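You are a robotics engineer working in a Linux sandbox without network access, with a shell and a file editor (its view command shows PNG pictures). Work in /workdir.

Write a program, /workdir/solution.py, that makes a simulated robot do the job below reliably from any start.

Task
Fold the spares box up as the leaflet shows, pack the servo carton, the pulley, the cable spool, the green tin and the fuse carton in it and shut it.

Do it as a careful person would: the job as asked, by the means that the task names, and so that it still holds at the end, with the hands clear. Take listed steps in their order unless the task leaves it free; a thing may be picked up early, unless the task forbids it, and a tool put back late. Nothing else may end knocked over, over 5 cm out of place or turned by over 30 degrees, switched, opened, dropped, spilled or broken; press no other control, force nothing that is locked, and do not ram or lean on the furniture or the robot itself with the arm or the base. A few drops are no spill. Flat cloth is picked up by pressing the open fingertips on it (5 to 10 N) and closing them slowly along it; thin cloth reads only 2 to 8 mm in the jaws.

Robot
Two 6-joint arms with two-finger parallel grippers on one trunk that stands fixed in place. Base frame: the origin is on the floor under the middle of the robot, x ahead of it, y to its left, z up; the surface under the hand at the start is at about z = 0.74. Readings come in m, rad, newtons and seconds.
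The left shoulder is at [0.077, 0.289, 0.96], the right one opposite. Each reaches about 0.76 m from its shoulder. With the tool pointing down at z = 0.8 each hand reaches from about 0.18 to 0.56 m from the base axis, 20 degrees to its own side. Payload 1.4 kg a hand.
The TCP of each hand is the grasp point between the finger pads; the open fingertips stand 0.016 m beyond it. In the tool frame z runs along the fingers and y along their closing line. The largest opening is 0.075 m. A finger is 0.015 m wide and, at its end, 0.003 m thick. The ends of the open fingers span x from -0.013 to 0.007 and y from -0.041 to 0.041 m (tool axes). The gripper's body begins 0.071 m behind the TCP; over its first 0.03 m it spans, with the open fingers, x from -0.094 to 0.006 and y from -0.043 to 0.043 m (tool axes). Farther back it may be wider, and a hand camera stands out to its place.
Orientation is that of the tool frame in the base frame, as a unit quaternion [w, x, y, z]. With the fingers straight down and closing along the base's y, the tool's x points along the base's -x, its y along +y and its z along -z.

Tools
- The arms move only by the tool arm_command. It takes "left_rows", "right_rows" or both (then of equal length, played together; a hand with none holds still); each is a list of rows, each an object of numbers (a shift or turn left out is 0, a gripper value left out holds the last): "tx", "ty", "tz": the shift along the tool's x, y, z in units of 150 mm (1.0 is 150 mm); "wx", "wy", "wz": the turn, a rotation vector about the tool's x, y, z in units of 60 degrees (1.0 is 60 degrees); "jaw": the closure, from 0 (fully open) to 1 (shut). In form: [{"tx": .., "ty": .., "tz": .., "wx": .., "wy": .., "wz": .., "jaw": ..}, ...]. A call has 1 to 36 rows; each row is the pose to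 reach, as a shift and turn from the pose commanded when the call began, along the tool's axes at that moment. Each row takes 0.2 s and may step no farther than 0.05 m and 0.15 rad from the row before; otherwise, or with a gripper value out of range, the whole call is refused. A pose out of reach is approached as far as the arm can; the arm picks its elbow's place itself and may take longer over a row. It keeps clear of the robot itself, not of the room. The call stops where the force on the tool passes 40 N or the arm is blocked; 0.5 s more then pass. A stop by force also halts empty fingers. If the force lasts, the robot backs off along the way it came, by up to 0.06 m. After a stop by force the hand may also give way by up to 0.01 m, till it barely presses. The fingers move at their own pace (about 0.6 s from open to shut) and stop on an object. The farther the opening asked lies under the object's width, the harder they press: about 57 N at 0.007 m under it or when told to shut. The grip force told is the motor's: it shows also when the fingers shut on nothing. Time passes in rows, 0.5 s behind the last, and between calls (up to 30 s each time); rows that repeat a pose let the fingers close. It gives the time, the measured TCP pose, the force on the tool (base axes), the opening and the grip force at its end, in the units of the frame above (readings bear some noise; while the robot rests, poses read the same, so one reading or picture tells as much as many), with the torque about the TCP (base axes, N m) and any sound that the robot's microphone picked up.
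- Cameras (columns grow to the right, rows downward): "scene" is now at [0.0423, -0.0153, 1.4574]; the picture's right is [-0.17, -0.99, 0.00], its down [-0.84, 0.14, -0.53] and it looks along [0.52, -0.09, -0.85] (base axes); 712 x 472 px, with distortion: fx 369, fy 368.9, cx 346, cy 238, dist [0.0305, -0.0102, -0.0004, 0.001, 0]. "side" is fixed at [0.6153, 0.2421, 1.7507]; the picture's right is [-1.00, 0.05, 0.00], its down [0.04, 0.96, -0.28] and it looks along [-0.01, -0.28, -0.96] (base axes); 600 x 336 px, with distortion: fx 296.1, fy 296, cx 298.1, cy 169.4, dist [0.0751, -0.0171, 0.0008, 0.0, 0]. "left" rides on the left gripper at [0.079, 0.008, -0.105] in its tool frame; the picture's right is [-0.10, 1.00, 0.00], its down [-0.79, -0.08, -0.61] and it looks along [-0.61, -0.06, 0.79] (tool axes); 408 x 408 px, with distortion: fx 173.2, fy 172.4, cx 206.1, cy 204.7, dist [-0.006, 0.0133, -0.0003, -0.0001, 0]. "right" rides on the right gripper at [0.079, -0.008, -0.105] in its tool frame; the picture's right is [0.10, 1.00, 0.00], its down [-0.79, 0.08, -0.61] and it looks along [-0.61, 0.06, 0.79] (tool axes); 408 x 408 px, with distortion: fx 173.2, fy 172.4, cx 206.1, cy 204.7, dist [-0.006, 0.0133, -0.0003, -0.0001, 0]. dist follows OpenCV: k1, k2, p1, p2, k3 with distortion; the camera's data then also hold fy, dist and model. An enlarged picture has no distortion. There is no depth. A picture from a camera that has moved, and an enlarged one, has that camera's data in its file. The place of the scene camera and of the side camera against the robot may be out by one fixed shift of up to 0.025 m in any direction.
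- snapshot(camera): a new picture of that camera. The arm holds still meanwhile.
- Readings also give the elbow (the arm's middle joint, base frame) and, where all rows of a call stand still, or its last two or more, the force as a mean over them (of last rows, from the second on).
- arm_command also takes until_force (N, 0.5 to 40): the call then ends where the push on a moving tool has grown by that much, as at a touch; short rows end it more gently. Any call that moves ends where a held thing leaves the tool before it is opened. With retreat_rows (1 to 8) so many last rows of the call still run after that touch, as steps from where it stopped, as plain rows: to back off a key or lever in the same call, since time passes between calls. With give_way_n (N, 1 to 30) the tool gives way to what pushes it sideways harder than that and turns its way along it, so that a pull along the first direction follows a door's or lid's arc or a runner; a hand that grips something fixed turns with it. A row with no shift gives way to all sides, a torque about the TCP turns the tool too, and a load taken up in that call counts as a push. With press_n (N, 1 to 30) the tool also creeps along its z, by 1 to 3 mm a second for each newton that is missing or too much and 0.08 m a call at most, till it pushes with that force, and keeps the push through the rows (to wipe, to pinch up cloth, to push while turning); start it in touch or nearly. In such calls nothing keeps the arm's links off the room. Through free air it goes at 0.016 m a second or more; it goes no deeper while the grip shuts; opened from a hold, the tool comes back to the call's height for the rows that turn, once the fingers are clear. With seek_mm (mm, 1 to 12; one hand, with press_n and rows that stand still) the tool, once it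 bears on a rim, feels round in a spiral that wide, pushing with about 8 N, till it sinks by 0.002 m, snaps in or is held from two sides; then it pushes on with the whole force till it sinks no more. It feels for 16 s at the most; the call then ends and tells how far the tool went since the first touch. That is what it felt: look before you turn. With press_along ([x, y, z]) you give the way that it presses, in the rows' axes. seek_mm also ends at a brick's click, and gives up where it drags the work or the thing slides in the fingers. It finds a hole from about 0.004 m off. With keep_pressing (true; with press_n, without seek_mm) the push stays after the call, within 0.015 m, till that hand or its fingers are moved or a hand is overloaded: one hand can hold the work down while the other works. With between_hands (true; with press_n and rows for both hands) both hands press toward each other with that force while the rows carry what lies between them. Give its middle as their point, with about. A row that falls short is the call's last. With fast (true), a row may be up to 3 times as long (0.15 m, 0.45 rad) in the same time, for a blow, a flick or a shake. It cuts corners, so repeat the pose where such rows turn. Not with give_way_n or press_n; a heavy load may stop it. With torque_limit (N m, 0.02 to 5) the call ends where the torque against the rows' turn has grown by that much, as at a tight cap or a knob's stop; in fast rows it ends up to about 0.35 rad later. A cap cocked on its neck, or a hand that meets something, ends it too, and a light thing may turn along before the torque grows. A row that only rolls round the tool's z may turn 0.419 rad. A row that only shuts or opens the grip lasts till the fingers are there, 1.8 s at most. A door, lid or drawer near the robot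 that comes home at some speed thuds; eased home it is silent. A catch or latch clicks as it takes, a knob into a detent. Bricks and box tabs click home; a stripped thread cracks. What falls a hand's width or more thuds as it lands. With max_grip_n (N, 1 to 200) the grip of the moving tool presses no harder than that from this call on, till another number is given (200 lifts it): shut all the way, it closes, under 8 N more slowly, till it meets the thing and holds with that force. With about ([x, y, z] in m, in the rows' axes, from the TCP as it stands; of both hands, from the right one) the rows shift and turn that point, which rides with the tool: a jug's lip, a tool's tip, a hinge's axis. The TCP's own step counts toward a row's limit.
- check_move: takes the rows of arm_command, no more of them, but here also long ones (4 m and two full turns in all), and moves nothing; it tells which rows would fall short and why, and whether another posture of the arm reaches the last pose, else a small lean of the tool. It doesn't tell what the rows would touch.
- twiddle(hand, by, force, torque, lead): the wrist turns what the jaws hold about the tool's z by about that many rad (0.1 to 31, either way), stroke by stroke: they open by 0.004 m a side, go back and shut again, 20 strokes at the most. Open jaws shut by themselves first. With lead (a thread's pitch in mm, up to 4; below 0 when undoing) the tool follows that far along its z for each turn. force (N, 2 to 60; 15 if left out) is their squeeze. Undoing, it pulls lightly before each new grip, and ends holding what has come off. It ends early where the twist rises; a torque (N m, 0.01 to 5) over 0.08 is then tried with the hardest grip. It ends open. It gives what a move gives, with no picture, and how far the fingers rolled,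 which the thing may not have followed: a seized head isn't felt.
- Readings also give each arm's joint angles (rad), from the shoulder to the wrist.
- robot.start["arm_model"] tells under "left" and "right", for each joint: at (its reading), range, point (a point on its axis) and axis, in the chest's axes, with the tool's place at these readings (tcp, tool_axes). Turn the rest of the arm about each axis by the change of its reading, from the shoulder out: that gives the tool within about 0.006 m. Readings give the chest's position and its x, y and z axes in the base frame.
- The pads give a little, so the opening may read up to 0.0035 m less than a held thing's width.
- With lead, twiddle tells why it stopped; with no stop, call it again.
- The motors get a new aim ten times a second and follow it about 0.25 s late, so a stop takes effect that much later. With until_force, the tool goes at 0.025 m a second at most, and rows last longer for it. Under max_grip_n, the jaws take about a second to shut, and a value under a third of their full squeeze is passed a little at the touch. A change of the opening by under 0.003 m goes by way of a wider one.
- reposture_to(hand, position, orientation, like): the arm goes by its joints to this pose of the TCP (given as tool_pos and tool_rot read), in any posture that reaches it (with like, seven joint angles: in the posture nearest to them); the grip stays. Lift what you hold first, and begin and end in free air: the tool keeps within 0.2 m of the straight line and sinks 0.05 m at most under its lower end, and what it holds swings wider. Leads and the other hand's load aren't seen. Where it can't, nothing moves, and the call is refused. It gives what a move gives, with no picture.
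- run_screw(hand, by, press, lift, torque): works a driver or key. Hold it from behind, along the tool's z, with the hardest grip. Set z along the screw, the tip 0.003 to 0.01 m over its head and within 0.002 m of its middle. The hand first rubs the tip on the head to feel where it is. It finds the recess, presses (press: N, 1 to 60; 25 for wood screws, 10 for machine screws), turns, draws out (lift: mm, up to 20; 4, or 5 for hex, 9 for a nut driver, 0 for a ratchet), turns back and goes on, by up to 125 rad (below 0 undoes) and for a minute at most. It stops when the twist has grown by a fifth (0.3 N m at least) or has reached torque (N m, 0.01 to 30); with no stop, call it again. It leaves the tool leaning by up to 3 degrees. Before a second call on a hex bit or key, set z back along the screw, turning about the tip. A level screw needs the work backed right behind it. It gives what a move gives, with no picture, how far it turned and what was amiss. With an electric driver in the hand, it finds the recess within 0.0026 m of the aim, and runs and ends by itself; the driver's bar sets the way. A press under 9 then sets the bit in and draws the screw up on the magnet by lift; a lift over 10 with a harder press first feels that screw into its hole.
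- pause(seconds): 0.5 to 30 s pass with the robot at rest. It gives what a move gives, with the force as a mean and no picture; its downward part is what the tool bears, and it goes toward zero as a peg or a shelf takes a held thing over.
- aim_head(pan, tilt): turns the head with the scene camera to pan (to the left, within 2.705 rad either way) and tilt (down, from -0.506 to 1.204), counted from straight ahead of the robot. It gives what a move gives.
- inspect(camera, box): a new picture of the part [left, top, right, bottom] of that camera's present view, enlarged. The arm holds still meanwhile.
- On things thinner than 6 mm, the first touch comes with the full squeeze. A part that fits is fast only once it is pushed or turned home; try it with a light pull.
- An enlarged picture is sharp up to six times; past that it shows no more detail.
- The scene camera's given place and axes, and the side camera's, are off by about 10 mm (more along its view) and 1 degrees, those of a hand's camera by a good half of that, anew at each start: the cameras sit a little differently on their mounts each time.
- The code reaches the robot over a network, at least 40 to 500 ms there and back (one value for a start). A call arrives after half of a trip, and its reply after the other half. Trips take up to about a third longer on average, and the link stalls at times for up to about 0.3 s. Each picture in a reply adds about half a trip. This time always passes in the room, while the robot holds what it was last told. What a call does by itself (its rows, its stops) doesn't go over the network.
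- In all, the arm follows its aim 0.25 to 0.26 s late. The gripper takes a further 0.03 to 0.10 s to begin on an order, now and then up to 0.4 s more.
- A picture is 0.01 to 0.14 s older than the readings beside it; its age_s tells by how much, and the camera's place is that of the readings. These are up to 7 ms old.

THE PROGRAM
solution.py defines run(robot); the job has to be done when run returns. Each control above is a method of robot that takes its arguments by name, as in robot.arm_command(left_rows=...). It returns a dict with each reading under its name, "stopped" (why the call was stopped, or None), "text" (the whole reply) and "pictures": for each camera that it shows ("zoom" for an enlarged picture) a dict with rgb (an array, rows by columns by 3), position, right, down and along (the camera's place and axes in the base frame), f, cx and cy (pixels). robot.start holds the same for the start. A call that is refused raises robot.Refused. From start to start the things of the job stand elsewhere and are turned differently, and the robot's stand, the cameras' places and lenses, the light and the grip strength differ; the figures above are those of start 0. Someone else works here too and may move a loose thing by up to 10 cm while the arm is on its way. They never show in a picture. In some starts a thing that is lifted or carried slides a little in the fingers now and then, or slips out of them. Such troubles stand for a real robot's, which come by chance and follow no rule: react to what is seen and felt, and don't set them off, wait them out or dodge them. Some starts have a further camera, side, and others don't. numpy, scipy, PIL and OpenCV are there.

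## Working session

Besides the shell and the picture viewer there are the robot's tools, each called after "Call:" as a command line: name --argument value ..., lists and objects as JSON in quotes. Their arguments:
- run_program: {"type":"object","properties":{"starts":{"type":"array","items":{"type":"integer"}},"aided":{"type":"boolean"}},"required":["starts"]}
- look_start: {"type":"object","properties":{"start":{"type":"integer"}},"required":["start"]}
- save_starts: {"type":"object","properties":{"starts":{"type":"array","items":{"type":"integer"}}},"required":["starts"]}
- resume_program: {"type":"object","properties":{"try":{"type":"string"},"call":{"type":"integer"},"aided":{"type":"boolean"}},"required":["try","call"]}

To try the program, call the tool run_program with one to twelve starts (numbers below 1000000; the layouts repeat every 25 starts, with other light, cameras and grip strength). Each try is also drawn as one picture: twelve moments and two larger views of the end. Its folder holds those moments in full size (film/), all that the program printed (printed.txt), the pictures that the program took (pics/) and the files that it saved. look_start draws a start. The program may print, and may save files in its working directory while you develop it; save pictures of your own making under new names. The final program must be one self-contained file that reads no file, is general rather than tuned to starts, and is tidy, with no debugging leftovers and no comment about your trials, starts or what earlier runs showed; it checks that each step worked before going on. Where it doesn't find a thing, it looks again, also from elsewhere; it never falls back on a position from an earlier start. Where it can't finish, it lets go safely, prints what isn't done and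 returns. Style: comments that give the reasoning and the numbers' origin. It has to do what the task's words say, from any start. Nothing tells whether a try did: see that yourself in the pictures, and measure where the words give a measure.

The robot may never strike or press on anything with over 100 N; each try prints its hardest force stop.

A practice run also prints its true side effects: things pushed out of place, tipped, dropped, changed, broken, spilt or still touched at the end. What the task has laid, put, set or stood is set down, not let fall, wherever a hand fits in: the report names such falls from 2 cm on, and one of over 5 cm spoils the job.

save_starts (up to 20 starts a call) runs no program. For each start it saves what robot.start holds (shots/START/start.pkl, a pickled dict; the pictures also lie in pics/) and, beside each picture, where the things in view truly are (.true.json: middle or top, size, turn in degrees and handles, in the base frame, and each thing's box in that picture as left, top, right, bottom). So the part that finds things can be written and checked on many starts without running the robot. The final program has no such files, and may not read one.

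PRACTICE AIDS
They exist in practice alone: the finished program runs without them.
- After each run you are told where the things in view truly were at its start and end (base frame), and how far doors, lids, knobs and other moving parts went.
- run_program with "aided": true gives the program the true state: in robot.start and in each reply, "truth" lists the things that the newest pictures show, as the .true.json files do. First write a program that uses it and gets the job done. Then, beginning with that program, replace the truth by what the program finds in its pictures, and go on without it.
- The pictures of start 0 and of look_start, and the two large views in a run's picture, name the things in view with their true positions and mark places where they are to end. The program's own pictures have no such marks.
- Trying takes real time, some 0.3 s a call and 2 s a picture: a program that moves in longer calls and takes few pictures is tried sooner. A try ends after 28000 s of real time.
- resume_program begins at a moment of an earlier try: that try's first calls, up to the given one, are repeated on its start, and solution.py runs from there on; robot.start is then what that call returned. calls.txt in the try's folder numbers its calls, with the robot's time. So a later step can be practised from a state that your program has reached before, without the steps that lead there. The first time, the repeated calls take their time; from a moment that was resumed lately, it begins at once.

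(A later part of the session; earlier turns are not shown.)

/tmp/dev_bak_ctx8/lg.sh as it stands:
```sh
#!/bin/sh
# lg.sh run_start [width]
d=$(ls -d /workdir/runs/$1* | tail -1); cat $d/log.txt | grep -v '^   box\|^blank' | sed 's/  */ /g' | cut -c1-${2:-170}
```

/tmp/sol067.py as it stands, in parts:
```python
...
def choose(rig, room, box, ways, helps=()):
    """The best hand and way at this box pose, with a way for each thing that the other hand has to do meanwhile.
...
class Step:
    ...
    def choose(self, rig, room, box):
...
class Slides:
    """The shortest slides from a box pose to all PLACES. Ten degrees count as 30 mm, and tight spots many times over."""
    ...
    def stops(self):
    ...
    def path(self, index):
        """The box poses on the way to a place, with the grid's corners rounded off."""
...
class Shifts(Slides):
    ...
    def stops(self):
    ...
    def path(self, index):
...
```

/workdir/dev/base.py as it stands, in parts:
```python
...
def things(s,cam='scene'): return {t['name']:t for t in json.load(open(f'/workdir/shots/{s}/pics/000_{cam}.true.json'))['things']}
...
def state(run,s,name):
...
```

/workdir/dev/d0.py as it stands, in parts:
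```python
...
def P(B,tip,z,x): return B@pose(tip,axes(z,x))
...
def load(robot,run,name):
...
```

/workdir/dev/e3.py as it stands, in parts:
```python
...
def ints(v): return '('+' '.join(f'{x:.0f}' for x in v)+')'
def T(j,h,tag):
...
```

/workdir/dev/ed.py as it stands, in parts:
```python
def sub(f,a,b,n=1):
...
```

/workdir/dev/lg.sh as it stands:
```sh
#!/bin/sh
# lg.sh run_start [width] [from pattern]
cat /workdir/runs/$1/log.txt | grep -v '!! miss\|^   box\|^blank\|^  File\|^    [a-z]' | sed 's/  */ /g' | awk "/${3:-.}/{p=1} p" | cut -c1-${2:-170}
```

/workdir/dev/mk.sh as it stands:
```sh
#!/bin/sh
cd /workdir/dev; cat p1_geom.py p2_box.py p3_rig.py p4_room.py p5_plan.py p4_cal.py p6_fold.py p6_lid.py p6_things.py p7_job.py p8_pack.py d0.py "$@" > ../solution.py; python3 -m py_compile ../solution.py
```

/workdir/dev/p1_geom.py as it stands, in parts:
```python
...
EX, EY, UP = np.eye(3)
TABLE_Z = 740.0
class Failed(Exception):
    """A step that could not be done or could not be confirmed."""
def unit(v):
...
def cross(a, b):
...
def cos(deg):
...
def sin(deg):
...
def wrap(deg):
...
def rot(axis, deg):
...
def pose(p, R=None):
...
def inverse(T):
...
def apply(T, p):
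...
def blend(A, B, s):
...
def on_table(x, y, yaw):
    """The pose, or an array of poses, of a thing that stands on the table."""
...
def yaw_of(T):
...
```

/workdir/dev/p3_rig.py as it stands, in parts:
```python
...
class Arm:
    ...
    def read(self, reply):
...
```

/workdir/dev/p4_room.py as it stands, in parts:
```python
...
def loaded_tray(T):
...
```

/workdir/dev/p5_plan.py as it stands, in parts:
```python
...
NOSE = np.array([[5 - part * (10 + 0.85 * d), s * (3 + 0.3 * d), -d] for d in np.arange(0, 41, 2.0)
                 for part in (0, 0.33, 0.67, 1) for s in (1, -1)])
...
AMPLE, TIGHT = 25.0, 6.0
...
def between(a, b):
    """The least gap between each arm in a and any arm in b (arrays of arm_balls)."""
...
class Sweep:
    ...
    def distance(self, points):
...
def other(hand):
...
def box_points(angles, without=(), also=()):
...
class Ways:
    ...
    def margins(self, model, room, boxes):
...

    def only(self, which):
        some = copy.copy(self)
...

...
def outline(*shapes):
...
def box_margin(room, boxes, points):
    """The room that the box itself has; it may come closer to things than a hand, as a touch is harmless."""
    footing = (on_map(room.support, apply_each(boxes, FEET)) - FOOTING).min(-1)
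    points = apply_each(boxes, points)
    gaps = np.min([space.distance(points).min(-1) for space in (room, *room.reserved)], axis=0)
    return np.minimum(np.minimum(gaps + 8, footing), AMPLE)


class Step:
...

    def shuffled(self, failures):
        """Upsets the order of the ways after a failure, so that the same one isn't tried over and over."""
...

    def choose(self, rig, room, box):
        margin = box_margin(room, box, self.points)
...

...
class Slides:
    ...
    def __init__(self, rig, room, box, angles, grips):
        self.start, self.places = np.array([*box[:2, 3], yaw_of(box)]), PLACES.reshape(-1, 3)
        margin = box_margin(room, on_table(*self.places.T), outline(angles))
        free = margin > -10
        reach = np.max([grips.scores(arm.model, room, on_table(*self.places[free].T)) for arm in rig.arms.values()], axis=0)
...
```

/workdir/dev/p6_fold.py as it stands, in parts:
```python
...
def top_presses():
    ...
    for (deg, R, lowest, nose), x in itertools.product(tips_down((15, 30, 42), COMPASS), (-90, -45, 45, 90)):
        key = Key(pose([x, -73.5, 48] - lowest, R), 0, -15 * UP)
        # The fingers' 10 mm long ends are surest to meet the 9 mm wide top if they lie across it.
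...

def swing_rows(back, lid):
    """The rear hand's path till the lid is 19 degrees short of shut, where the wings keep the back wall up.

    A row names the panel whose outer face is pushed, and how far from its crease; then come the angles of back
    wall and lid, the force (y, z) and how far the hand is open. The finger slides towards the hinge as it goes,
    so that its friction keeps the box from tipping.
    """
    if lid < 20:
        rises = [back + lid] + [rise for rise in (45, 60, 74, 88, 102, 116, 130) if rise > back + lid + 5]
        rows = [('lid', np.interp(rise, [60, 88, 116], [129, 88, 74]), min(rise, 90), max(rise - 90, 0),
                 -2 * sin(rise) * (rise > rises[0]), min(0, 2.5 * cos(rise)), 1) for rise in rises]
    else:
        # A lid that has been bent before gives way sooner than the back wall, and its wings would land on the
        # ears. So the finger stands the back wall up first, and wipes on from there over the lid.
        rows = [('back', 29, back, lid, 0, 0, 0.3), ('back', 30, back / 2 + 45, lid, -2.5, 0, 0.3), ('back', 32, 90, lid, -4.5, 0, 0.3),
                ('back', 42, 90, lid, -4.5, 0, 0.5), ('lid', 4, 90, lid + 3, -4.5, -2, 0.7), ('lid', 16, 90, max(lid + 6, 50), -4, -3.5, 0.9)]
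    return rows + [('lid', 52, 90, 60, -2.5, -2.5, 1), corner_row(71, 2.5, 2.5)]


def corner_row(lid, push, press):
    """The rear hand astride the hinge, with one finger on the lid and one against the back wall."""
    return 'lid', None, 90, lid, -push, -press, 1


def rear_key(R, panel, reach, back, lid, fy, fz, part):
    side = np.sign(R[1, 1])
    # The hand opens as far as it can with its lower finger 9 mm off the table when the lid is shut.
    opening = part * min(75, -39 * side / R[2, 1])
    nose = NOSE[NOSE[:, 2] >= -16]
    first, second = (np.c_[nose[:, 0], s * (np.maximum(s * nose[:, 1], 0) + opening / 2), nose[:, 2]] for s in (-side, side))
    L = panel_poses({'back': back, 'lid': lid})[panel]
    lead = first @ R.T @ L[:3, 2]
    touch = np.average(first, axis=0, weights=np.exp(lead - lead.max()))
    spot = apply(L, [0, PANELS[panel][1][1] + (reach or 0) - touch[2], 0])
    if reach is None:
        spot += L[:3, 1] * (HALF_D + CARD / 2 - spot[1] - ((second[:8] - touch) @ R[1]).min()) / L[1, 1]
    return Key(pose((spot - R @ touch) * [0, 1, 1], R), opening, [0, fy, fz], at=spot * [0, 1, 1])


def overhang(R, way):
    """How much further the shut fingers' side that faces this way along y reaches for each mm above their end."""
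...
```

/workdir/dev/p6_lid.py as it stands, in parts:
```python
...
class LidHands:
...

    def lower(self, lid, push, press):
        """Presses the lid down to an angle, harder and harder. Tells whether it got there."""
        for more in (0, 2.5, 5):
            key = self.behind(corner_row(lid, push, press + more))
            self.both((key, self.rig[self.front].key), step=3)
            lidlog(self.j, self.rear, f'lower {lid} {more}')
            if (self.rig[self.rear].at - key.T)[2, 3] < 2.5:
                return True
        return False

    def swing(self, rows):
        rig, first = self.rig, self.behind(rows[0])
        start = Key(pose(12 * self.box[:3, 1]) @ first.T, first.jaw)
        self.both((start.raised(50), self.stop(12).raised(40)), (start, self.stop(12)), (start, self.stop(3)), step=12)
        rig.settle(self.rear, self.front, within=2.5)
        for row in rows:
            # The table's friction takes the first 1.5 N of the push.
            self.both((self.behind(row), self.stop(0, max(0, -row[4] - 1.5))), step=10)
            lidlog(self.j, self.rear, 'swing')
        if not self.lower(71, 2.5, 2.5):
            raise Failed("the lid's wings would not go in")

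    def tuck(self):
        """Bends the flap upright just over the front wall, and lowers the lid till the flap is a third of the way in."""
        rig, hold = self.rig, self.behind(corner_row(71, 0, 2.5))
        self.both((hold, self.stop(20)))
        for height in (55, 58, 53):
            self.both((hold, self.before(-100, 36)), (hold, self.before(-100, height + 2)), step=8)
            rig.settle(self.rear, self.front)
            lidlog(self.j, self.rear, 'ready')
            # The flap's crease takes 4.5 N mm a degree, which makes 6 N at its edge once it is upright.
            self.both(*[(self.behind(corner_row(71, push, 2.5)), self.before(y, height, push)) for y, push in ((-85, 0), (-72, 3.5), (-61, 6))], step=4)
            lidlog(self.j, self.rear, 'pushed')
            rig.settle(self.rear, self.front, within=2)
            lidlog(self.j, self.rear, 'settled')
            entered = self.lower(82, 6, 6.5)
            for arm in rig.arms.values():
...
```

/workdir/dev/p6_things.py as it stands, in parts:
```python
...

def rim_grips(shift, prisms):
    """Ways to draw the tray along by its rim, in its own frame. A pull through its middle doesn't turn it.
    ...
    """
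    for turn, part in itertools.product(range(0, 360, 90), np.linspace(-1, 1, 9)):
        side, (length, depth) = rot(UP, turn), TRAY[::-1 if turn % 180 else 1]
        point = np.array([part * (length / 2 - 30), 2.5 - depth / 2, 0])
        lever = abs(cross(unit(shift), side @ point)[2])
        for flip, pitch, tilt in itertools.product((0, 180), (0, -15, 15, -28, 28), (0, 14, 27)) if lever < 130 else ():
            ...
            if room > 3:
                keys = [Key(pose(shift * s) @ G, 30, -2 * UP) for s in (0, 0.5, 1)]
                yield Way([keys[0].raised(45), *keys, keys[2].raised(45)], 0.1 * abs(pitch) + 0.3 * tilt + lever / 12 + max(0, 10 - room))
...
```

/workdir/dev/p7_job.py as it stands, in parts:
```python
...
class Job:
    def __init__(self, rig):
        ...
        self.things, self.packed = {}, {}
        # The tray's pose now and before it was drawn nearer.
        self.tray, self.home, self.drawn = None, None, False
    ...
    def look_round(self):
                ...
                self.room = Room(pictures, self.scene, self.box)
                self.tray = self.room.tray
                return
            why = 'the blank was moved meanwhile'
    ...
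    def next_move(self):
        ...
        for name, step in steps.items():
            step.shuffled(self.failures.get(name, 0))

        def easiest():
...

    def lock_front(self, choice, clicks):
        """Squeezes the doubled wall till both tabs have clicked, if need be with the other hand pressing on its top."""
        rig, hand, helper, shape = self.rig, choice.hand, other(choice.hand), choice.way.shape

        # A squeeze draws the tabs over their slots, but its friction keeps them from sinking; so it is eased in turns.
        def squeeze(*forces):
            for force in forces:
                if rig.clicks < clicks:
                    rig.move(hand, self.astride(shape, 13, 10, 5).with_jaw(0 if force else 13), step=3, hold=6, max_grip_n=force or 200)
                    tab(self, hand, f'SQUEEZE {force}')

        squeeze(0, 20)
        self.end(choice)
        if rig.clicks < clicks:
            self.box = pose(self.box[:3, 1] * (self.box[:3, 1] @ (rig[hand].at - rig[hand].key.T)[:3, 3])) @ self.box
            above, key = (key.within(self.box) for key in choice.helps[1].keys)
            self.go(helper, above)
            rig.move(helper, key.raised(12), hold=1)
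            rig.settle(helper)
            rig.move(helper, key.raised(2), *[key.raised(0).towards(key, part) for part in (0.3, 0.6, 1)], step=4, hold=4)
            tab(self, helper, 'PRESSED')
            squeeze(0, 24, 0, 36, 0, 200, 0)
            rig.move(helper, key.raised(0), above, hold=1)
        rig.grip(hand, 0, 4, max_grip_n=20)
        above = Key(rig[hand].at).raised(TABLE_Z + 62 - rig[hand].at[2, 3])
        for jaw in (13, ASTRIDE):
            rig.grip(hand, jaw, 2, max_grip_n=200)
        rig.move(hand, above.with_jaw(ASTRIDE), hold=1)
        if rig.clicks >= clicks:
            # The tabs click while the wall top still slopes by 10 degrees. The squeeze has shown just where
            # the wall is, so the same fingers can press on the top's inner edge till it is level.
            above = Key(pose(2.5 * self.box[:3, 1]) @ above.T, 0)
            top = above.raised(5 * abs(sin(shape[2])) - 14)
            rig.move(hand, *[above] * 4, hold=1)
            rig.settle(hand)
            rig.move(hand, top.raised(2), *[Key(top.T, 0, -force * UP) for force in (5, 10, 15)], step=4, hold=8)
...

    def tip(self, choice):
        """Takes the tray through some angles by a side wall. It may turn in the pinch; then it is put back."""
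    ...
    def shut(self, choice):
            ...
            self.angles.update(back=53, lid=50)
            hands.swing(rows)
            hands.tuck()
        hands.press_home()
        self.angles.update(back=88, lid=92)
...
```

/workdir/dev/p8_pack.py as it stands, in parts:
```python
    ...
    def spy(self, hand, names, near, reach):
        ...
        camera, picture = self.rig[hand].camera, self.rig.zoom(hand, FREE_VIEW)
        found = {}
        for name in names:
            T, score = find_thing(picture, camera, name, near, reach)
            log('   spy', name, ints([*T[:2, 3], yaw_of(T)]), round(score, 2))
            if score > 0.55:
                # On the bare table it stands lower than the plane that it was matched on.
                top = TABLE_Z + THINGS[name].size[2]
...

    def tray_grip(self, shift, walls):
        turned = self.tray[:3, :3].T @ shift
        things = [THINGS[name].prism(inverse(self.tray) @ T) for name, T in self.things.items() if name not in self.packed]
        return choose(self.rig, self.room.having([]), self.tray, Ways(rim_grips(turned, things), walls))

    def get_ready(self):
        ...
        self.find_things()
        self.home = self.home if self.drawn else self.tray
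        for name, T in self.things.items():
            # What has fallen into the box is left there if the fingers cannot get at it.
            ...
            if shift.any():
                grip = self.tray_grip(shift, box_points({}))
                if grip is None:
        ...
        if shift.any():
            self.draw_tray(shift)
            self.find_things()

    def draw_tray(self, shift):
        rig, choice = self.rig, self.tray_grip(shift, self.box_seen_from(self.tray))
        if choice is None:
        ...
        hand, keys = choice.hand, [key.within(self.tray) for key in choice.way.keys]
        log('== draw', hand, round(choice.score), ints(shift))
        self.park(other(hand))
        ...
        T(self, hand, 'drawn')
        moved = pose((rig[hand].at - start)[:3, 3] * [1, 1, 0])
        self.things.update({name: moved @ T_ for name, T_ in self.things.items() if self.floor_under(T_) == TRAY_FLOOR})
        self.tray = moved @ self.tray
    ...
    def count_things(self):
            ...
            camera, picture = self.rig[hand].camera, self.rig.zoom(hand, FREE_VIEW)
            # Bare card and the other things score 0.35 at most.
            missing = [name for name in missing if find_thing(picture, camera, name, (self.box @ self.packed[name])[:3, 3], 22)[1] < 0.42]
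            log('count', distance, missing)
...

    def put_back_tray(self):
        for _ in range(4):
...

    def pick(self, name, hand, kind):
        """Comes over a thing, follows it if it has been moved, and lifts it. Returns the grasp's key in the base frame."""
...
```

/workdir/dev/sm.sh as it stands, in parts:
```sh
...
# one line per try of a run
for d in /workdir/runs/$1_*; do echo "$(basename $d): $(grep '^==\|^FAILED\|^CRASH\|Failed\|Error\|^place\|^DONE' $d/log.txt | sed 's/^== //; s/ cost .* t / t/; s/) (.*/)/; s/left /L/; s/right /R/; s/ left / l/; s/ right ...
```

```bash
cd /workdir/runs; for s in 34 29 36 26 41; do echo "$s"; grep 'SQUEEZE\|PRESSED\|closed\|heard' 071_start$s/log.txt | sed 's/  */ /g' | cut -c1-100 | tail -11; done; grep -o ' wt=[0-9]*' 071_start26/log.txt | tr -d '\n'; grep -o ' wt=[0-9]*' 071_start41/log.txt | tr -d '\n'; python3 - <<'E'
import json
d=json.load(open('/workdir/shots/9/pics/000_scene.true.json'))
for t in d['things']:
    if t['name'] in('spares box','spares box wall top','spares box inner wall'): print(t)
print([k for k in d])
E
```

```text
34
274 closed 89.7,74.7,105.1 tab -69.8 1.8 w9.6 (-73 17) F(-1 -4) g4 s 88 88 c 0 
275 SQUEEZE 0 89.5,77.5,101.4 tab -69.0 1.5 w13.8 (-74 10) F(-0 3) g0 s 88 88 c 0 
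276 SQUEEZE 20 89.6,78.5,101.9 tab -70.2 1.4 w9.1 (-73 10) F(0 3) g20 s 89 89 c 0 
282 PRESSED 89.6,79.2,101.2 tab -70.1 1.3 w0.7 (-75 54) F(1 22) g0 s 89 89 c 0 
 !! 283 heard: click, click
283 SQUEEZE 0 89.5,86.6,93.1 tab -69.5 0.5 w13.1 (-74 9) F(1 3) g0 s 89 89 c 2 
29
298 closed 88.6,96.6,61.8 tab -52.6 3.1 w14.0 (-71 35) F(-3 -0) g30 s 90 90 c 0 
303 closed 89.7,69.9,107.3 tab -67.8 2.4 w11.2 (-73 9) F(-1 -2) g6 s 88 88 c 0 
304 SQUEEZE 0 89.7,69.9,107.2 tab -67.8 2.4 w13.1 (-74 8) F(-1 2) g0 s 88 88 c 0 
305 SQUEEZE 20 90.0,70.3,109.9 tab -70.3 2.3 w8.7 (-75 8) F(-0 3) g36 s 88 88 c 0 
310 PRESSED 90.0,70.7,109.5 tab -70.2 2.2 w0.2 (-77 56) F(2 22) g19 s 88 88 c 0 
 !! 311 heard: click, click
311 SQUEEZE 0 89.4,84.3,94.7 tab -68.9 0.8 w12.5 (-73 7) F(2 4) g0 s 89 89 c 2 
36
281 closed 90.4,76.9,6.7 tab -23.2 53.0 w10.2 (-66 52) F(-0 5) g0 s 89 89 c 0 
284 closed 89.3,71.2,102.4 tab -64.9 2.6 w12.3 (-70 21) F(-1 -4) g25 s 89 89 c 0 
285 SQUEEZE 0 89.5,70.1,105.8 tab -66.8 2.5 w13.0 (-71 9) F(-1 4) g1 s 88 88 c 0 
286 SQUEEZE 20 89.9,70.4,109.7 tab -70.2 2.3 w8.6 (-72 9) F(0 5) g27 s 88 88 c 0 
291 PRESSED 89.9,70.7,109.5 tab -70.2 2.3 w0.0 (-80 54) F(0 17) g5 s 88 88 c 0 
292 SQUEEZE 0 89.9,75.3,103.5 tab -68.9 1.7 w12.7 (-73 9) F(-1 4) g0 s 88 89 c 0 
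293 SQUEEZE 24 90.0,77.2,103.2 tab -70.2 1.5 w8.6 (-73 9) F(-2 5) g28 s 89 89 c 0 
294 SQUEEZE 0 89.9,78.5,100.4 tab -68.9 1.4 w13.0 (-73 7) F(1 3) g1 s 89 89 c 0 
 !! 295 heard: click, click
295 SQUEEZE 36 89.9,80.1,100.4 tab -70.2 1.2 w8.9 (-73 7) F(-0 4) g37 s 89 89 c 2 
26
282 closed 90.2,66.4,113.3 tab -70.0 2.7 w9.4 (-73 7) F(-1 -4) g3 s 88 88 c 0 
283 SQUEEZE 0 89.8,61.1,112.6 tab -65.4 3.6 w14.5 (-72 6) F(-0 2) g6 s 88 88 c 0 
284 SQUEEZE 20 90.4,62.0,117.6 tab -70.2 3.1 w8.1 (-73 6) F(1 3) g38 s 88 88 c 0 
289 PRESSED 90.4,62.3,117.4 tab -70.2 3.1 w0.0 (-77 54) F(1 20) g0 s 88 88 c 0 
290 SQUEEZE 0 89.8,71.0,107.8 tab -69.1 2.2 w12.4 (-73 6) F(2 3) g1 s 88 88 c 0 
291 SQUEEZE 24 90.0,72.9,107.4 tab -70.2 2.0 w8.7 (-73 6) F(1 3) g29 s 88 89 c 0 
292 SQUEEZE 0 89.9,75.6,103.3 tab -69.0 1.7 w12.8 (-74 6) F(1 3) g0 s 89 89 c 0 
293 SQUEEZE 36 89.9,77.2,103.3 tab -70.3 1.5 w8.6 (-73 6) F(0 2) g34 s 89 89 c 0 
294 SQUEEZE 0 89.9,79.2,100.0 tab -69.2 1.3 w13.0 (-74 6) F(-0 3) g0 s 89 89 c 0 
 !! 295 heard: click, click
295 SQUEEZE 200 90.0,80.5,100.1 tab -70.3 1.1 w8.6 (-73 6) F(-0 2) g59 s 89 89 c 2 
41
251 SQUEEZE 200 90.2,72.2,108.1 tab -70.3 2.1 w8.5 (-76 4) F(1 1) g52 s 88 88 c 0 
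252 SQUEEZE 0 89.7,72.5,106.2 tab -69.0 2.1 w12.7 (-77 5) F(-0 1) g0 s 88 88 c 0 
286 closed 89.7,74.4,104.7 tab -69.2 1.9 w9.9 (-71 9) F(-1 -2) g2 s 88 88 c 0 
287 SQUEEZE 0 89.6,74.5,104.3 tab -69.0 1.9 w13.1 (-73 6) F(1 1) g0 s 88 88 c 0 
288 SQUEEZE 20 89.7,75.2,105.1 tab -70.2 1.8 w9.2 (-72 6) F(2 1) g16 s 88 88 c 0 
296 PRESSED 89.7,75.5,104.8 tab -70.2 1.7 w0.0 (-78 49) F(-1 16) g10 s 89 89 c 0 
297 SQUEEZE 0 89.5,78.6,100.3 tab -68.9 1.4 w13.2 (-76 4) F(-0 1) g0 s 89 89 c 0 
298 SQUEEZE 24 89.8,79.4,101.1 tab -70.2 1.3 w8.7 (-76 4) F(-0 1) g32 s 89 89 c 0 
299 SQUEEZE 0 90.0,79.4,99.5 tab -68.9 1.3 w12.9 (-76 4) F(-1 1) g0 s 89 89 c 0 
 !! 300 heard: click, click
300 SQUEEZE 36 90.2,80.5,100.1 tab -70.3 1.1 w8.8 (-76 4) F(-0 1) g34 s 89 89 c 2 
 wt=13 wt=55 wt=28 wt=49 wt=29 wt=79 wt=77 wt=13 wt=22 wt=64 wt=35 wt=62 wt=36 wt=73 wt=79{'name': 'spares box', 'centre': [0.461, -0.186, 0.741], 'size': [0.223, 0.153, 0.003], 'yaw': -117.0, 'tilt': 0, 'foot_top_z': [0.74, 0.743], 'box': [414, 195, 464, 258]}
{'name': 'spares box inner wall', 'centre': [0.326, -0.119, 0.741], 'handles': [[0.313, -0.112, 0.741]], 'moves': 'turns', 'axis': [0.45, 0.89, 0.0], 'pivot': [0.346, -0.128, 0.741], 'now': 0.0, 'shut_open': [90.0, 0.0], 'box': [359, 239, 441, 286]}
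{'name': 'spares box wall top', 'centre': [0.349, -0.13, 0.741], 'moves': 'turns', 'axis': [0.45, 0.89, 0.0], 'pivot': [0.352, -0.131, 0.741], 'now': -0.0, 'shut_open': [90.0, 0.0], 'box': [365, 237, 440, 272]}
['time_s', 'things']
```

```bash
cd /workdir/dev; cp ../solution.py old/solution_071.py; cat > /tmp/e.py <<'E'
from ed import *
# ---- lid: pre-bent rows
between('p6_fold.py','def swing_rows(back, lid):','def overhang(R, way):','''def swing_rows(back, lid):
    """The rear hand's path till the lid is 19 degrees short of shut, where the wings keep the back wall up.

    A row tells how far from its crease the lid is pushed, the angles of back wall and lid, and the force (y, z).
    The finger slides towards the hinge as it goes, so that its friction keeps the box from tipping.
    """
    if lid < 20:
        rises = [back + lid] + [rise for rise in (45, 60, 74, 88, 102, 116, 130) if rise > back + lid + 5]
        rows = [(np.interp(rise, [60, 88, 116], [129, 88, 74]), min(rise, 90), max(rise - 90, 0),
                 -2 * sin(rise) * (rise > rises[0]), min(0, 2.5 * cos(rise))) for rise in rises] + [(52, 90, 60, -2.5, -2.5)]
    else:
        # A lid that has been bent before gives way as readily as the back wall, and beyond 60 degrees its
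        # wings would land on the ears. So it is pushed close to its crease till the back wall stands.
        bends = np.minimum(lid + np.array([4, 9, 12, 16]), max(lid, 71))
        rows = [(24, back, lid, 0, 0), (22, back / 2 + 45, bends[0], -1.5, 0), (20, 90, bends[1], -3, -1),
                (34, 90, max(bends[2], 54), -3, -2), (52, 90, max(bends[3], 60), -2.5, -2.5)]
    return rows + [corner_row(71, 2.5, 2.5)]


def corner_row(lid, push, press):
    """The rear hand astride the hinge, with one finger on the lid and one against the back wall."""
    return None, 90, lid, -push, -press


def rear_key(R, reach, back, lid, fy, fz):
    side = np.sign(R[1, 1])
    # The hand opens as far as it can with its lower finger 9 mm off the table when the lid is shut.
    opening = min(75, -39 * side / R[2, 1])
    nose = NOSE[NOSE[:, 2] >= -16]
    first, second = (np.c_[nose[:, 0], s * (np.maximum(s * nose[:, 1], 0) + opening / 2), nose[:, 2]] for s in (-side, side))
    L = panel_poses({'back': back, 'lid': lid})['lid']
    lead = first @ R.T @ L[:3, 2]
    touch = np.average(first, axis=0, weights=np.exp(lead - lead.max()))
    spot = apply(L, [0, PANELS['lid'][1][1] + (reach or 0) - touch[2], 0])
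    if reach is None:
        spot += L[:3, 1] * (HALF_D + CARD / 2 - spot[1] - ((second[:8] - touch) @ R[1]).min()) / L[1, 1]
    return Key(pose((spot - R @ touch) * [0, 1, 1], R), opening, [0, fy, fz], at=spot * [0, 1, 1])


''')
sub('p6_lid.py','max(0, -row[4] - 1.5)','max(0, -row[3] - 1.5)')
between('p6_lid.py','    def lower(self, lid, push, press):','    def swing(self, rows):','''    def lower(self, lid, push, press):
        """Presses the lid down to an angle, harder and harder. Tells whether it got there."""
        for more in (0, 2.5, 5):
            self.both((self.behind(corner_row(lid, push, press + more)), self.rig[self.front].key), step=3)
            lidlog(self.j, self.rear, f'lower {lid} {more}')
            if self.height() < 2.5:
                return True
        return False

    def height(self):
        """How far the lid holds the rear hand up."""
        return (self.rig[self.rear].at - self.rig[self.rear].key.T)[2, 3]

    def span(self):
        return self.box[:3, 1] @ (self.rig[self.rear].at - self.rig[self.front].at)[:3, 3]

    def sink(self, height):
        """Presses the lid down while the finger on the flap gives way. Tells whether the flap went in.

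        The lid's edge swings 9 mm forwards as it comes down and would jam on a finger that stayed put. Once
        the finger is 12 mm back, the flap's edge is over the front wall and can no longer go in.
        """
        start = self.span()
        for k in range(10):
            self.both((self.behind(corner_row(84, 6, min(6.5 + 2.5 * k, 11.5))), self.before(-61 - 2.5 * k, max(height - 2 * k, 52), 6)), step=3)
            lidlog(self.j, self.rear, f'sink {k} {self.span() - start:.1f}')
            if self.height() < 4 or self.span() > start + 12:
                break
        return self.height() < 4

''')
sub('p6_lid.py','for height in (55, 58, 53):','for height in (57, 60, 54):')
sub('p6_lid.py','entered = self.lower(82, 6, 6.5)','entered = self.sink(height)')
sub('p6_lid.py',"""            lidlog(self.j, self.rear, 'pushed')
""","")
sub('p7_job.py','''            hands.swing(rows)
''','''            hands.swing(rows)
            if VARIANT() % 2 and not self.failures.get('lid'): raise Failed('TEST')
''')
# ---- slides keep off the tray
sub('p5_plan.py','''    """The room that the box itself has; it may come closer to things than a hand, as a touch is harmless."""''','''    """The room that the box itself has. It may come closer to things than a hand, except to the tray, which a touch drags along."""''')
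sub('p5_plan.py','''for space in (room, *room.reserved)], axis=0)''','''for space in (room, *room.reserved)] + [block.distance(points).min(-1) - 14 for block in room.blocks], axis=0)''')
sub('p5_plan.py','''        margin = box_margin(room, on_table(*self.places.T), outline(angles))
''','''        # The lid's corners move by nearly 60 mm from one yaw to the next, so each place stands for its whole sweep.
        swept = np.concatenate([outline(angles) @ rot(UP, deg) for deg in (-3.3, 0, 3.3)])
        margin = box_margin(room, on_table(*self.places.T), swept)
''')
# ---- tray put back with its turn
between('p6_things.py','def rim_grips(shift, prisms):','    for turn, part in','''def rim_grips(move, prisms):
    """Ways to draw the tray to a pose in its own frame, by its rim. A pull through its middle doesn't turn it.

    Where the rim is far away, the hand has to lean outwards; the inner tip then comes down only as
    the fingers close, so it starts further in.
    """
''')
sub('p6_things.py','cross(unit(shift), side @ point)','cross(unit(move[:3, 3] + 1e-6), side @ point)')
sub('p6_things.py','Key(pose(shift * s) @ G, 30, -2 * UP)','Key(blend(np.eye(4), move, s) @ G, 30, -2 * UP)')
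sub('p8_pack.py','''    def tray_grip(self, shift, walls):
        turned = self.tray[:3, :3].T @ shift
''','''    def tray_grip(self, goal, walls):
''')
sub('p8_pack.py','Ways(rim_grips(turned, things), walls)','Ways(rim_grips(inverse(self.tray) @ goal, things), walls)')
sub('p8_pack.py','''        self.home = self.home if self.drawn else self.tray
''','''        # The hand's measure of the tray's place is the better one, unless the tray has been shifted since the start.
        if self.home is None or (not self.drawn and self.tray_at_home()):
            self.home = self.tray
''')
sub('p8_pack.py','self.tray_grip(shift, box_points({}))','self.tray_grip(pose(shift) @ self.tray, box_points({}))')
sub('p8_pack.py','self.draw_tray(shift)\n','self.draw_tray(pose(shift) @ self.tray)\n')
sub('p8_pack.py','''    def draw_tray(self, shift):
        rig, choice = self.rig, self.tray_grip(shift, self.box_seen_from(self.tray))''','''    def draw_tray(self, goal):
        rig, choice = self.rig, self.tray_grip(goal, self.box_seen_from(self.tray))''')
sub('p8_pack.py',"round(choice.score), ints(shift))","round(choice.score), ints((goal - self.tray)[:2, 3]), round(wrap(yaw_of(goal) - yaw_of(self.tray))))")
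sub('p8_pack.py','''        moved = pose((rig[hand].at - start)[:3, 3] * [1, 1, 0])
''','''        turn = rot(UP, yaw_of(rig[hand].at @ inverse(start)))
        moved = pose((rig[hand].at[:3, 3] - turn @ start[:3, 3]) * [1, 1, 0], turn)
''')
between('p8_pack.py','    def put_back_tray(self):','    def pick(self, name, hand, kind):','''    def tray_at_home(self):
        """The task allows 50 mm and 30 degrees; the rest is left for errors of measuring."""
        return np.linalg.norm((self.home - self.tray)[:3, 3]) < 22 and abs(wrap(yaw_of(self.home) - yaw_of(self.tray))) < 12

    def put_back_tray(self):
        """Looks at the tray, and draws it back to where it stood at the start if it isn't there."""
        for _ in range(4):
            if self.home is None:
                return
            seen = self.measure_tray(self.view(apply(inverse(self.box), self.tray[:3, 3]), 340), self.tray)
            if self.tray_at_home() and (seen or not self.drawn):
                self.drawn, self.room = False, self.room.having(reserved=[])
                return
            self.draw_tray(self.home)
        raise Failed('the tray is not back in its place')

''')
sub('p7_job.py','''                self.tray = self.room.tray
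''','''                self.tray = self.home = self.room.tray
''')
sub('p7_job.py',"# The tray's pose now and before it was drawn nearer.","# The tray's pose now and at the start, and whether it has been drawn from there.")
# ---- wall top
between('p7_job.py','    def lock_front(self, choice, clicks):','    def tip(self, choice):','''    def lock_front(self, choice, clicks):
        """Squeezes the doubled wall while the other hand presses on its top. Tells whether both tabs have clicked."""
        rig, hand, helper, shape = self.rig, choice.hand, other(choice.hand), choice.way.shape

        # A squeeze draws the tabs over their slots, but its friction keeps them from sinking; so it is eased in turns.
        def squeeze(*forces):
            for force in forces:
                rig.move(hand, self.astride(shape, 13, 10, 5).with_jaw(0 if force else 13), step=3, hold=6, max_grip_n=force or 200)
                tab(self, hand, f'SQUEEZE {force}')

        squeeze(0, 20)
        self.end(choice)
        self.box = pose(self.box[:3, 1] * (self.box[:3, 1] @ (rig[hand].at - rig[hand].key.T)[:3, 3])) @ self.box
        self.go(helper, choice.helps[1].keys[0].within(self.box))
        # Only a press on the top's inner edge counts, and the two hands may disagree by some millimetres on where
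        # that is. The tabs click while the top still slopes by 10 degrees, so it is pressed twice in any case.
        for inwards in (0, 4, -3, 7):
            key = choice.helps[1].keys[1].within(self.box @ pose(inwards * EY))
            rig.move(helper, key.raised(12), hold=1)
            rig.settle(helper)
            rig.move(helper, key.raised(2), *[key.raised(0).towards(key, part) for part in (0.3, 0.6, 1)], step=4, hold=4)
            tab(self, helper, 'PRESSED')
            squeeze(0, 30, 0, 200, 0)
            rig.move(helper, key.raised(0), key.raised(12), hold=1)
            if inwards and rig.clicks >= clicks:
                break
            squeeze(20)
        rig.move(helper, key.raised(45), hold=1)
        above = Key(rig[hand].at).raised(TABLE_Z + 87 - rig[hand].at[2, 3])
        rig.grip(hand, ASTRIDE, 2, max_grip_n=200)
        rig.move(hand, above.with_jaw(ASTRIDE), hold=1)
        tab(self, hand, 'left')
        return rig.clicks >= clicks

''')
sub('p6_fold.py','Key(pose([x, -73.5, 48] - lowest, R), 0, -15 * UP)','Key(pose([x, -72.5, 48] - lowest, R), 0, -18 * UP)')
E
PYTHONPATH=. python3 /tmp/e.py; cat ed.py; grep -n "def yaw_of" -A4 p1_geom.py; cat e2.py; ./mk.sh e3.py e2.py
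```

```text
def sub(f,a,b,n=1):
    s=open(f).read();assert a in s,(f,a);open(f,'w').write(s.replace(a,b) if n==0 else s.replace(a,b,n))
def between(f,a,b,new):
    """replace from the start of a up to (not including) b"""
    s=open(f).read();i=s.index(a);j=s.index(b,i) if b else len(s);open(f,'w').write(s[:i]+new+s[j:])
127:def yaw_of(T):
128-    return math.degrees(math.atan2(T[1, 0], T[0, 0]))
129-
130-
131-# ---------------------------------------------------------------- the arms
@guarded
def run(robot):
    j=Job(Rig(Counted(robot)))
    try:
        j.look_round();keep('cal',j)
        j.work()
        log('DONE')
    finally:
        log('miss',np.percentile(MISS,[50,90,99,100]))
        j.withdraw()
```

```bash
cd /workdir/dev; cat > /tmp/e.py <<'E'
from ed import *
sub('p7_job.py','''            squeeze(0, 30, 0, 200, 0)
''','''            squeeze(0, 30, 0, 200, 0, 20)
''')
sub('p7_job.py','''                break
            squeeze(20)
''','''                break
''')
sub('p7_job.py','''        rig.grip(hand, ASTRIDE, 2, max_grip_n=200)
        rig.move(hand, above.with_jaw(ASTRIDE), hold=1)
''','''        for jaw in (13, ASTRIDE):
            rig.grip(hand, jaw, 2, max_grip_n=200)
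        rig.move(hand, above.with_jaw(ASTRIDE), hold=1)
''')
between('p8_pack.py','        for _ in range(4):\n            if self.home is None:','    def pick(self, name, hand, kind):','''        for _ in range(4) if self.home is not None else ():
            spot = apply(inverse(self.box), self.tray[:3, 3])
            for slant, distance in ((0, 340), (25, 380), (-25, 380)):
                if self.measure_tray(self.view(spot, distance, [rot(EY, slant) @ -UP]), self.tray):
                    break
            if self.tray_at_home():
                break
            self.draw_tray(self.home)
        if self.home is not None and not self.tray_at_home():
            raise Failed('the tray is not back in its place')
        self.drawn, self.room = False, self.room.having(reserved=[])

''')
E
PYTHONPATH=. python3 /tmp/e.py; ./mk.sh e3.py e2.py; cat > /tmp/t.py <<'E'
exec(open('/workdir/dev/base.py').read())
for s,tr in ((39,(473,233,-137)),(34,(445,230,73))):
    j,g=state(71,s,'right_side');t0=time.time()
    sl=Slides(g,j.room,j.box,j.angles,slide_grips(j.angles,(0,-30,30),(0,)));print(time.time()-t0,len(sl.stops()))
    i=np.argmin(np.abs(sl.places-([440,-220,40] if s==39 else [480,-220,-20])).sum(1));P=sl.path(i)
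    true=loaded_tray(on_table(*tr));pts=outline(j.angles)
    print(sl.cost[i],[min(round(true.distance(apply(blend(A,B,u),pts)).min()) for u in np.linspace(0,1,8)) for A,B in zip(P,P[1:])])
for s in (26,34,41):
    j,g=state(71,s,'tray')
    for an in ({'back':50,'lid':42},{'back':38,'lid':41},{'back':53,'lid':53},{'back':85,'lid':70}):
        st=plan_step('lid',{**j.angles,**an});c=st.choose(g,j.room,j.box)
        print(s,an,len(st.ways.ways),c and (c.hand,round(c.score)), c and [ints(rear_key(c.way.R,*r).T[1:3,3]) for r in swing_rows(an['back'],an['lid'])])
E
python3 /tmp/t.py
```

```text
13.586403131484985 364
705.997169679451 [47, 42, 42, 49, 53, 59, 54, 33, 25, 18, 14, 26, 30, 19, 23, 42, 46, 56]
13.325109958648682 408
423.5018430065361 [96, 103, 120, 136, 146, 135, 102, 61, 47, 11, 6]
26 {'back': 50, 'lid': 42} 56 None None
26 {'back': 38, 'lid': 41} 20 None None
26 {'back': 53, 'lid': 53} 56 None None
26 {'back': 85, 'lid': 70} 56 None None
34 {'back': 50, 'lid': 42} 56 ('right', 17) ['(143 45)', '(120 49)', '(98 45)', '(86 53)', '(68 59)', '(43 57)']
34 {'back': 38, 'lid': 41} 20 ('right', 14) ['(153 33)', '(124 44)', '(95 42)', '(83 49)', '(65 56)', '(47 51)']
34 {'back': 53, 'lid': 53} 56 ('right', 17) ['(135 46)', '(115 47)', '(96 43)', '(82 48)', '(64 52)', '(43 57)']
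34 {'back': 85, 'lid': 70} 56 ('right', 17) ['(95 43)', '(94 41)', '(94 40)', '(81 44)', '(64 50)', '(43 57)']
41 {'back': 50, 'lid': 42} 56 ('right', 23) ['(143 45)', '(120 49)', '(98 45)', '(86 53)', '(68 59)', '(43 57)']
41 {'back': 38, 'lid': 41} 20 ('right', 21) ['(153 33)', '(124 44)', '(95 42)', '(83 49)', '(65 56)', '(47 51)']
41 {'back': 53, 'lid': 53} 56 ('right', 23) ['(135 46)', '(115 47)', '(96 43)', '(82 48)', '(64 52)', '(43 57)']
41 {'back': 85, 'lid': 70} 56 ('right', 23) ['(95 43)', '(94 41)', '(94 40)', '(81 44)', '(64 50)', '(43 57)']
```

```bash
cd /workdir/dev; sed -i 's/min(-1) - 14 for block/min(-1) - 18 for block/' p5_plan.py; ./lg.sh 071_start36 120 '^== draw' | grep 'spy\|==\|FAILED' | head -40; sed -n 1,139p p6_things.py
```

```text
== draw right 21 (-203 -54 0)
 spy servo carton (545 -68 53) 0.96
 spy pulley (483 -145 0) 0.94
 spy cable spool (466 -7 0) 0.97
 spy green tin (386 -75 0) 0.82
 spy fuse carton (385 39 55) 0.98
== fuse carton right 21 cost 3.5 [] t 1404
 spy fuse carton (385 43 53) 0.53
FAILED the fuse carton is not where it was 
 spy servo carton (545 -68 53) 0.97
 spy pulley (483 -145 0) 0.94
 spy cable spool (466 -7 0) 0.97
 spy green tin (386 -75 0) 0.81
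 spy fuse carton (385 39 55) 0.98
== fuse carton right 19 cost 3.5 [] t 1494
 spy fuse carton (384 43 55) 0.54
FAILED the fuse carton is not where it was 
 spy servo carton (546 -68 53) 0.97
 spy pulley (483 -146 0) 0.94
 spy cable spool (466 -8 0) 0.96
 spy green tin (387 -75 0) 0.81
 spy fuse carton (386 39 54) 0.98
== fuse carton right 18 cost 3.5 [] t 1575
 spy fuse carton (385 43 58) 0.53
FAILED the fuse carton is not where it was 
 spy servo carton (545 -68 53) 0.97
 spy pulley (482 -146 0) 0.94
 spy cable spool (466 -8 0) 0.97
 spy green tin (386 -76 0) 0.81
 spy fuse carton (385 38 54) 0.98
== fuse carton right 17 cost 3.5 [] t 1660
 spy fuse carton (384 43 56) 0.52
FAILED the fuse carton is not where it was 
 spy servo carton (545 -68 54) 0.97
 spy pulley (483 -146 0) 0.95
 spy cable spool (466 -8 0) 0.97
 spy green tin (386 -75 0) 0.83
 spy fuse carton (385 39 54) 0.98
== fuse carton right 15 cost 3.5 [] t 1744
 spy fuse carton (384 42 55) 0.63

# ---------------------------------------------------------------- the things to pack

class Thing:
    """A thing's size, its white label's size, the hue (0 is red, 120 green) and depth of the colour around
    that label, and its place in the box. All but the place were measured on close pictures."""

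    def __init__(self, size, label, hue, depth, cell):
        self.size, self.label, self.hue, self.depth, self.cell = np.array(size, float), np.array(label, float), hue, depth, cell
        self.round = size[0] == size[1]

    def corners(self, floor):
        return np.concatenate([at_height(loop(self.size[:2], self.round, 8), floor + z) for z in (0, self.size[2])])

    def prism(self, T):
        return Prism(T, self.size[:2], TRAY_FLOOR + self.size[2], self.size[0] / 2 * self.round)


# The three small things go in a row at the front and the two large ones behind them. That leaves over
# 20 mm for the fingers beside each, and the wings and the flap their room along the walls.
THINGS = {'servo carton': Thing((56, 42, 26), (48, 33), 216, 0.65, (37, 33)),
          'pulley': Thing((48, 48, 24), (0, 0), 45, 0.5, (-37, 34)),
          'cable spool': Thing((42, 42, 24), (30, 30), 358, 0.65, (63, -28)),
          'green tin': Thing((39, 39, 25), (32, 32), 147, 0.25, (-2, -28)),
          'fuse carton': Thing((46, 32, 22), (40, 26), 48, 0.65, (-64, -27))}


def loop(size, is_round, count=24):
    """Points round a circle or a rectangle of this size."""
    if is_round:
        return np.array([[cos(a), sin(a)] for a in np.arange(count) * 360 / count]) * size / 2
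    along = np.linspace(-0.75, 0.75, count // 4)
    return np.array([(a, s)[::way] for s in (1, -1) for way in (1, -1) for a in along]) * size / 2


def find_thing(picture, camera, name, near, reach):
    """The pose of a thing that stands upright within reach of a place, with a score up to 1.

    The picture is redrawn on the plane of the thing's top, in logarithms of the colours. Their
    differences across the label's edge are the same in shade and light and under any colour cast.
    """
    thing, pad = THINGS[name], 36
    span = np.arange(-reach - pad, reach + pad + 1.0)
    xy = near[:2] + np.stack(np.meshgrid(span, span, indexing='ij'), -1)
    top = TABLE_Z + TRAY_FLOOR + thing.size[2]
    colour = cv2.GaussianBlur(from_above(picture, camera, np.log(picture.rgb.astype('f4') + 8), xy, top), (0, 0), 0.7)
    along, across = (colour @ np.float32([cos(hue), cos(hue - 120), cos(hue - 240)]) for hue in (thing.hue, thing.hue + 90))

    def at(image, offset):
        i, j = np.round(offset).astype(int) + pad
        return image[i:i + 2 * reach + 1, j:j + 2 * reach + 1]

    if thing.label.any():
        rim = (thing.size[:2] - thing.label).min() / 2
        yaws = [0] if thing.round else np.arange(0, 180, 5)
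        pairs = np.stack([loop(thing.label + rim, thing.round), loop(thing.label - 4, thing.round)], 1)
        white = colour.min(-1)

        def contrast(a, b):
            tinted = at(along, a) - at(along, b) - np.abs(at(across, a) - at(across, b))
            return np.tanh(np.minimum(2.5 * tinted / thing.depth, 4 * (at(white, b) - at(white, a))))

        scores = []
        for yaw in yaws:
            # The weakest side counts extra, or any white corner on the blue table would pass for the blue carton.
            sides = [sum(contrast(*pair) for pair in side) / len(side) for side in np.split(pairs @ rot(UP, yaw)[:2, :2].T, 4)]
            scores.append(0.6 * np.mean(sides, axis=0) + 0.4 * np.min(sides, axis=0))
        scores = np.array(scores)
    else:
        # The pulley has no label and is coloured much like the card; its dark 8 mm bore gives it away.
        yaws, light = [0], colour.mean(-1)
        edge = np.mean([np.tanh(np.linalg.norm(at(colour, p * 21.5) - at(colour, p * 26.5), axis=-1) / 0.25) for p in loop(2, True)], axis=0)
        face = np.min([at(light, p) for r in (16, 26) for p in loop(r, True, 8)], axis=0)
        bore = np.tanh((face - np.max([at(light, p) for p in loop(3, True, 4)], axis=0)) / 0.2)
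        warm = np.tanh(np.min([at(along, p) for p in loop(30, True, 8)], axis=0) * 2.5 / thing.depth)
        scores = (np.minimum(bore, warm) * edge)[None]
    k, i, j = np.unravel_index(scores.argmax(), scores.shape)
    # The peak is flat, so its middle is taken.
    ks, di, dj = np.nonzero(scores > scores.max() - 0.04)
    close = np.hypot(di - i, dj - j) < 6
    yaw = yaws[k] + np.mean(wrap(2 * (np.array(yaws)[ks[close]] - yaws[k]))) / 2
    return on_table(*(near[:2] - reach + [di[close].mean(), dj[close].mean()]), yaw), float(scores.max())


# The fingers' outer faces over their first 56 mm, and the walls that they have to pass.
FINGERS = np.array([[5 - part * (10 + 0.85 * d), s * (3 + 0.3 * d), -d] for d in np.arange(0, 57, 4.0) for part in (0, 0.5, 1) for s in (1, -1)])
WALLS = [Prism(pose([x, y, 0]), size, 46) for x, y, size in ((-HALF_W, 0, (4, 150)), (HALF_W, 0, (4, 150)), (0, -73, (225, 10)),
                                                             (-85, 71, (54, 6)), (85, 71, (54, 6)))]
# The part of a hand camera's picture that the fingers leave free.
FREE_VIEW = [70, 0, 342, 272]
# How high a thing is lifted off the tray and held over the box, to pass the other things and the walls.
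LIFT, OVER = 42.0, 58.0


def finger_room(T, jaw, prisms):
    points = apply(T, FINGERS + np.sign(FINGERS[:, 1:2]) * EY * jaw / 2)
    return min((prism.distance(points).min() for prism in prisms), default=AMPLE)


def grasp(turn, pitch, floor):
    """The tool pose, in a thing's frame, that has the pads' middle on its axis and the tips just off the floor."""
    R = rot(UP, turn) @ rot(EY, pitch) @ axes(-UP, EX)
    return pose([*(R @ [3, 0, 10])[:2], floor + 3.5 + 5 * abs(sin(pitch))], R)


def grasps(name, floor=TRAY_FLOOR, T=np.eye(4), prisms=()):
    """Ways to pick up a thing that stands at T. Their kind, the pitch and the width gripped, has to be kept till it is set down."""
    thing = THINGS[name]
    for turn, pitch in itertools.product(range(0, 360, 20 if thing.round else 90), (0, 15, -15, 25, -25, 34, 42)):
        G, width = grasp(turn, pitch, floor), thing.size[int(turn % 180 == 0)]
        room, jaw = max((min(finger_room(T @ G, jaw, prisms), 10) - (75 - jaw) / 8, jaw) for jaw in (75, width + 14))
        if room > 0:
            key = Key(G, jaw)
            yield Way([key.raised(60), key], 0.005 * pitch ** 2 + 10 - room + 2 * (width > thing.size[1]), kind=(pitch, width))


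def drops(name, kinds, packed):
    """Ways to set a thing down in the box; kinds maps each kind of grasp to the hands that can pick it up so.

    It goes to its own place, unless another thing has come to lie there.
    """
    thing = THINGS[name]
    there = WALLS + [THINGS[n].prism(T) for n, T in packed.items()]
    to_come = [t.prism(pose([*t.cell, 0], rot(UP, 90))) for n, t in THINGS.items() if n != name and n not in packed]
    outline_ = at_height(loop(thing.size[:2] + 4 * (not thing.round), thing.round), 10)
    for cells in ([thing.cell], list(itertools.product(range(-75, 76, 25), (-30, 3, 36)))):
        ways = []
        for cell, turn, ((pitch, width), hands) in itertools.product(cells, range(0, 360, 15), kinds.items()):
            T = pose([*cell, 0], rot(UP, turn + 90 * (width > thing.size[1])))
            key, edge = Key(pose([*cell, 0]) @ grasp(turn, pitch, CARD), width + 10), apply(T, outline_)
            room = min(finger_room(key.T, key.jaw, there), *(prism.distance(edge).min() for prism in there))
            if room > 2:
                spare = min((prism.distance(edge).min() for prism in to_come), default=AMPLE)
                cost = 0.003 * pitch ** 2 + 1.5 * max(0, 8 - room) + 0.5 * np.clip(8 - spare, 0, 12)
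                ways.append(Way([key.raised(OVER), key], cost, hands, kind=(pitch, width), place=T))
        if ways:
            break
    return ways
```

```bash
cd /workdir/dev; cat > /tmp/e.py <<'E'
from ed import *
between('p5_plan.py','    def shuffled(self, failures):','    def choose(self, rig, room, box):','')
sub('p5_plan.py','''    def only(self, which):''','''    def shuffle(self, failures):
        """Upsets the order of the ways after a failure, so that the same one isn't tried over and over."""
        self.cost = self.cost + np.random.default_rng(failures).uniform(0, 3 * failures, len(self.cost))

    def only(self, which):''')
sub('p7_job.py','''            step.shuffled(self.failures.get(name, 0))
''','''            for ways in (step.ways, *step.helps):
                ways.shuffle(self.failures.get(name, 0))
''')
sub('p8_pack.py','''        found = {}
        for hand, arm in self.rig.arms.items():
            for way, margin in zip(ways.ways, ways.margins(arm.model, self.room.having([]), T[None])[0]):
                if margin >= TIGHT and margin - way.cost > found.get((hand, way.kind), [-np.inf])[0]:
                    found[hand, way.kind] = margin - way.cost, way
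''','''        ways.shuffle(self.failures.get(name, 0))
        found = {}
        for hand, arm in self.rig.arms.items():
            for way, cost, margin in zip(ways.ways, ways.cost, ways.margins(arm.model, self.room.having([]), T[None])[0]):
                if margin >= TIGHT and margin - cost > found.get((hand, way.kind), [-np.inf])[0]:
                    found[hand, way.kind] = margin - cost, way
''')
sub('p8_pack.py','''            if score > 0.55:
''','''            expected = name in self.things and np.linalg.norm((T - self.things[name])[:3, 3]) < 12
            if score > (FAINT if expected else CLEAR):
''')
sub('p8_pack.py','''            # Bare card and the other things score 0.35 at most.
''','')
sub('p8_pack.py','22)[1] < 0.42]','22)[1] < FAINT]')
sub('p6_things.py','''def find_thing(picture''','''# Bare card and the other things score 0.35 at most. Glare lowers a thing's own score, so less will do where it is expected.
CLEAR, FAINT = 0.55, 0.42


def find_thing(picture''')
E
PYTHONPATH=. python3 /tmp/e.py; ./mk.sh e3.py e2.py; grep -n shuffled p*.py; cat counter.txt | wc -c; ./lg.sh 071_start40 150 '^== floor' | head -14; ./lg.sh 071_start29 150 '^== top' | grep -A6 -B8 'no hand' | cut -c1-140
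```

```text
23
== floor right 25 cost 0.1 [] t 1235
 fit right 125 0.77
415 tipped 0 at(111 -1 24) lag(1 1 -2) w2.2 F(-0 2 -0) box (401 -58 742 157 0) 
 fit right 281 0.87 f37(4) b11(5)
417 left at(111 0 88) lag(1 -3 4) w30.0 F(1 4 -1) 
FAILED the box would not stand level 
 fit left 609 1.0 rbe85(4) lbe86(3) b31(1) rw90(1) lw89(1) f1(0)
 fit left 606 1.0 rbe82(4) lbe85(3) b31(1) rw90(1) lw89(1)
 tray (465 205 36)
 spy servo carton (369 254 38) 0.72
 spy pulley (453 309 0) 0.92
 spy cable spool (426 172 0) 0.92
 spy green tin (523 212 0) 0.97
 spy fuse carton (489 105 35) 0.99
 fit right 494 0.88 ls81(1) lbe87(2) t28(4) i-0(5)
 rest 28 iw=-0 wt=29 box (381 -274 742 160 0)
saved top after call 254
place (360 -100 -160) (15 14 -inf 23 22) evals 84 cost 293
 fit right 443 0.92 rs76(1) ls80(0) rfe78(1) t28(1)
259 holds at(-112 -1 24) lag(0 1 -2) w2.0 F(1 -0 1) ls=90 
260 slid 10/10 at(-5 -227 25) lag(3 -1 -3) w2.0 F(-2 0 -0) box (360 -104 742 -160 0) 
 fit right 266 0.84 ls80(0)
FAILED no hand can get at the front ls=82
 fit right 682 0.95 rs75(0) ls81(1) lfe76(1) rbe84(2) f2(5)
 fit right 678 0.95 rs75(0) ls81(1) lfe76(1) rbe84(2) f2(4)
place (360 -100 -160) (11 14 -inf 23 22) evals 111 cost 0
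== front left 11 cost 1.9 [(0.9, 0), (np.float64(3.1), 0)] t 912
 fit right 317 0.93 ls81(1) lfe76(1) lbe86(1) t28(3) f1(1)
275 holds at(1 36 5) lag(-1 -1 -1) w0.2 F(-0 1 17) 
```

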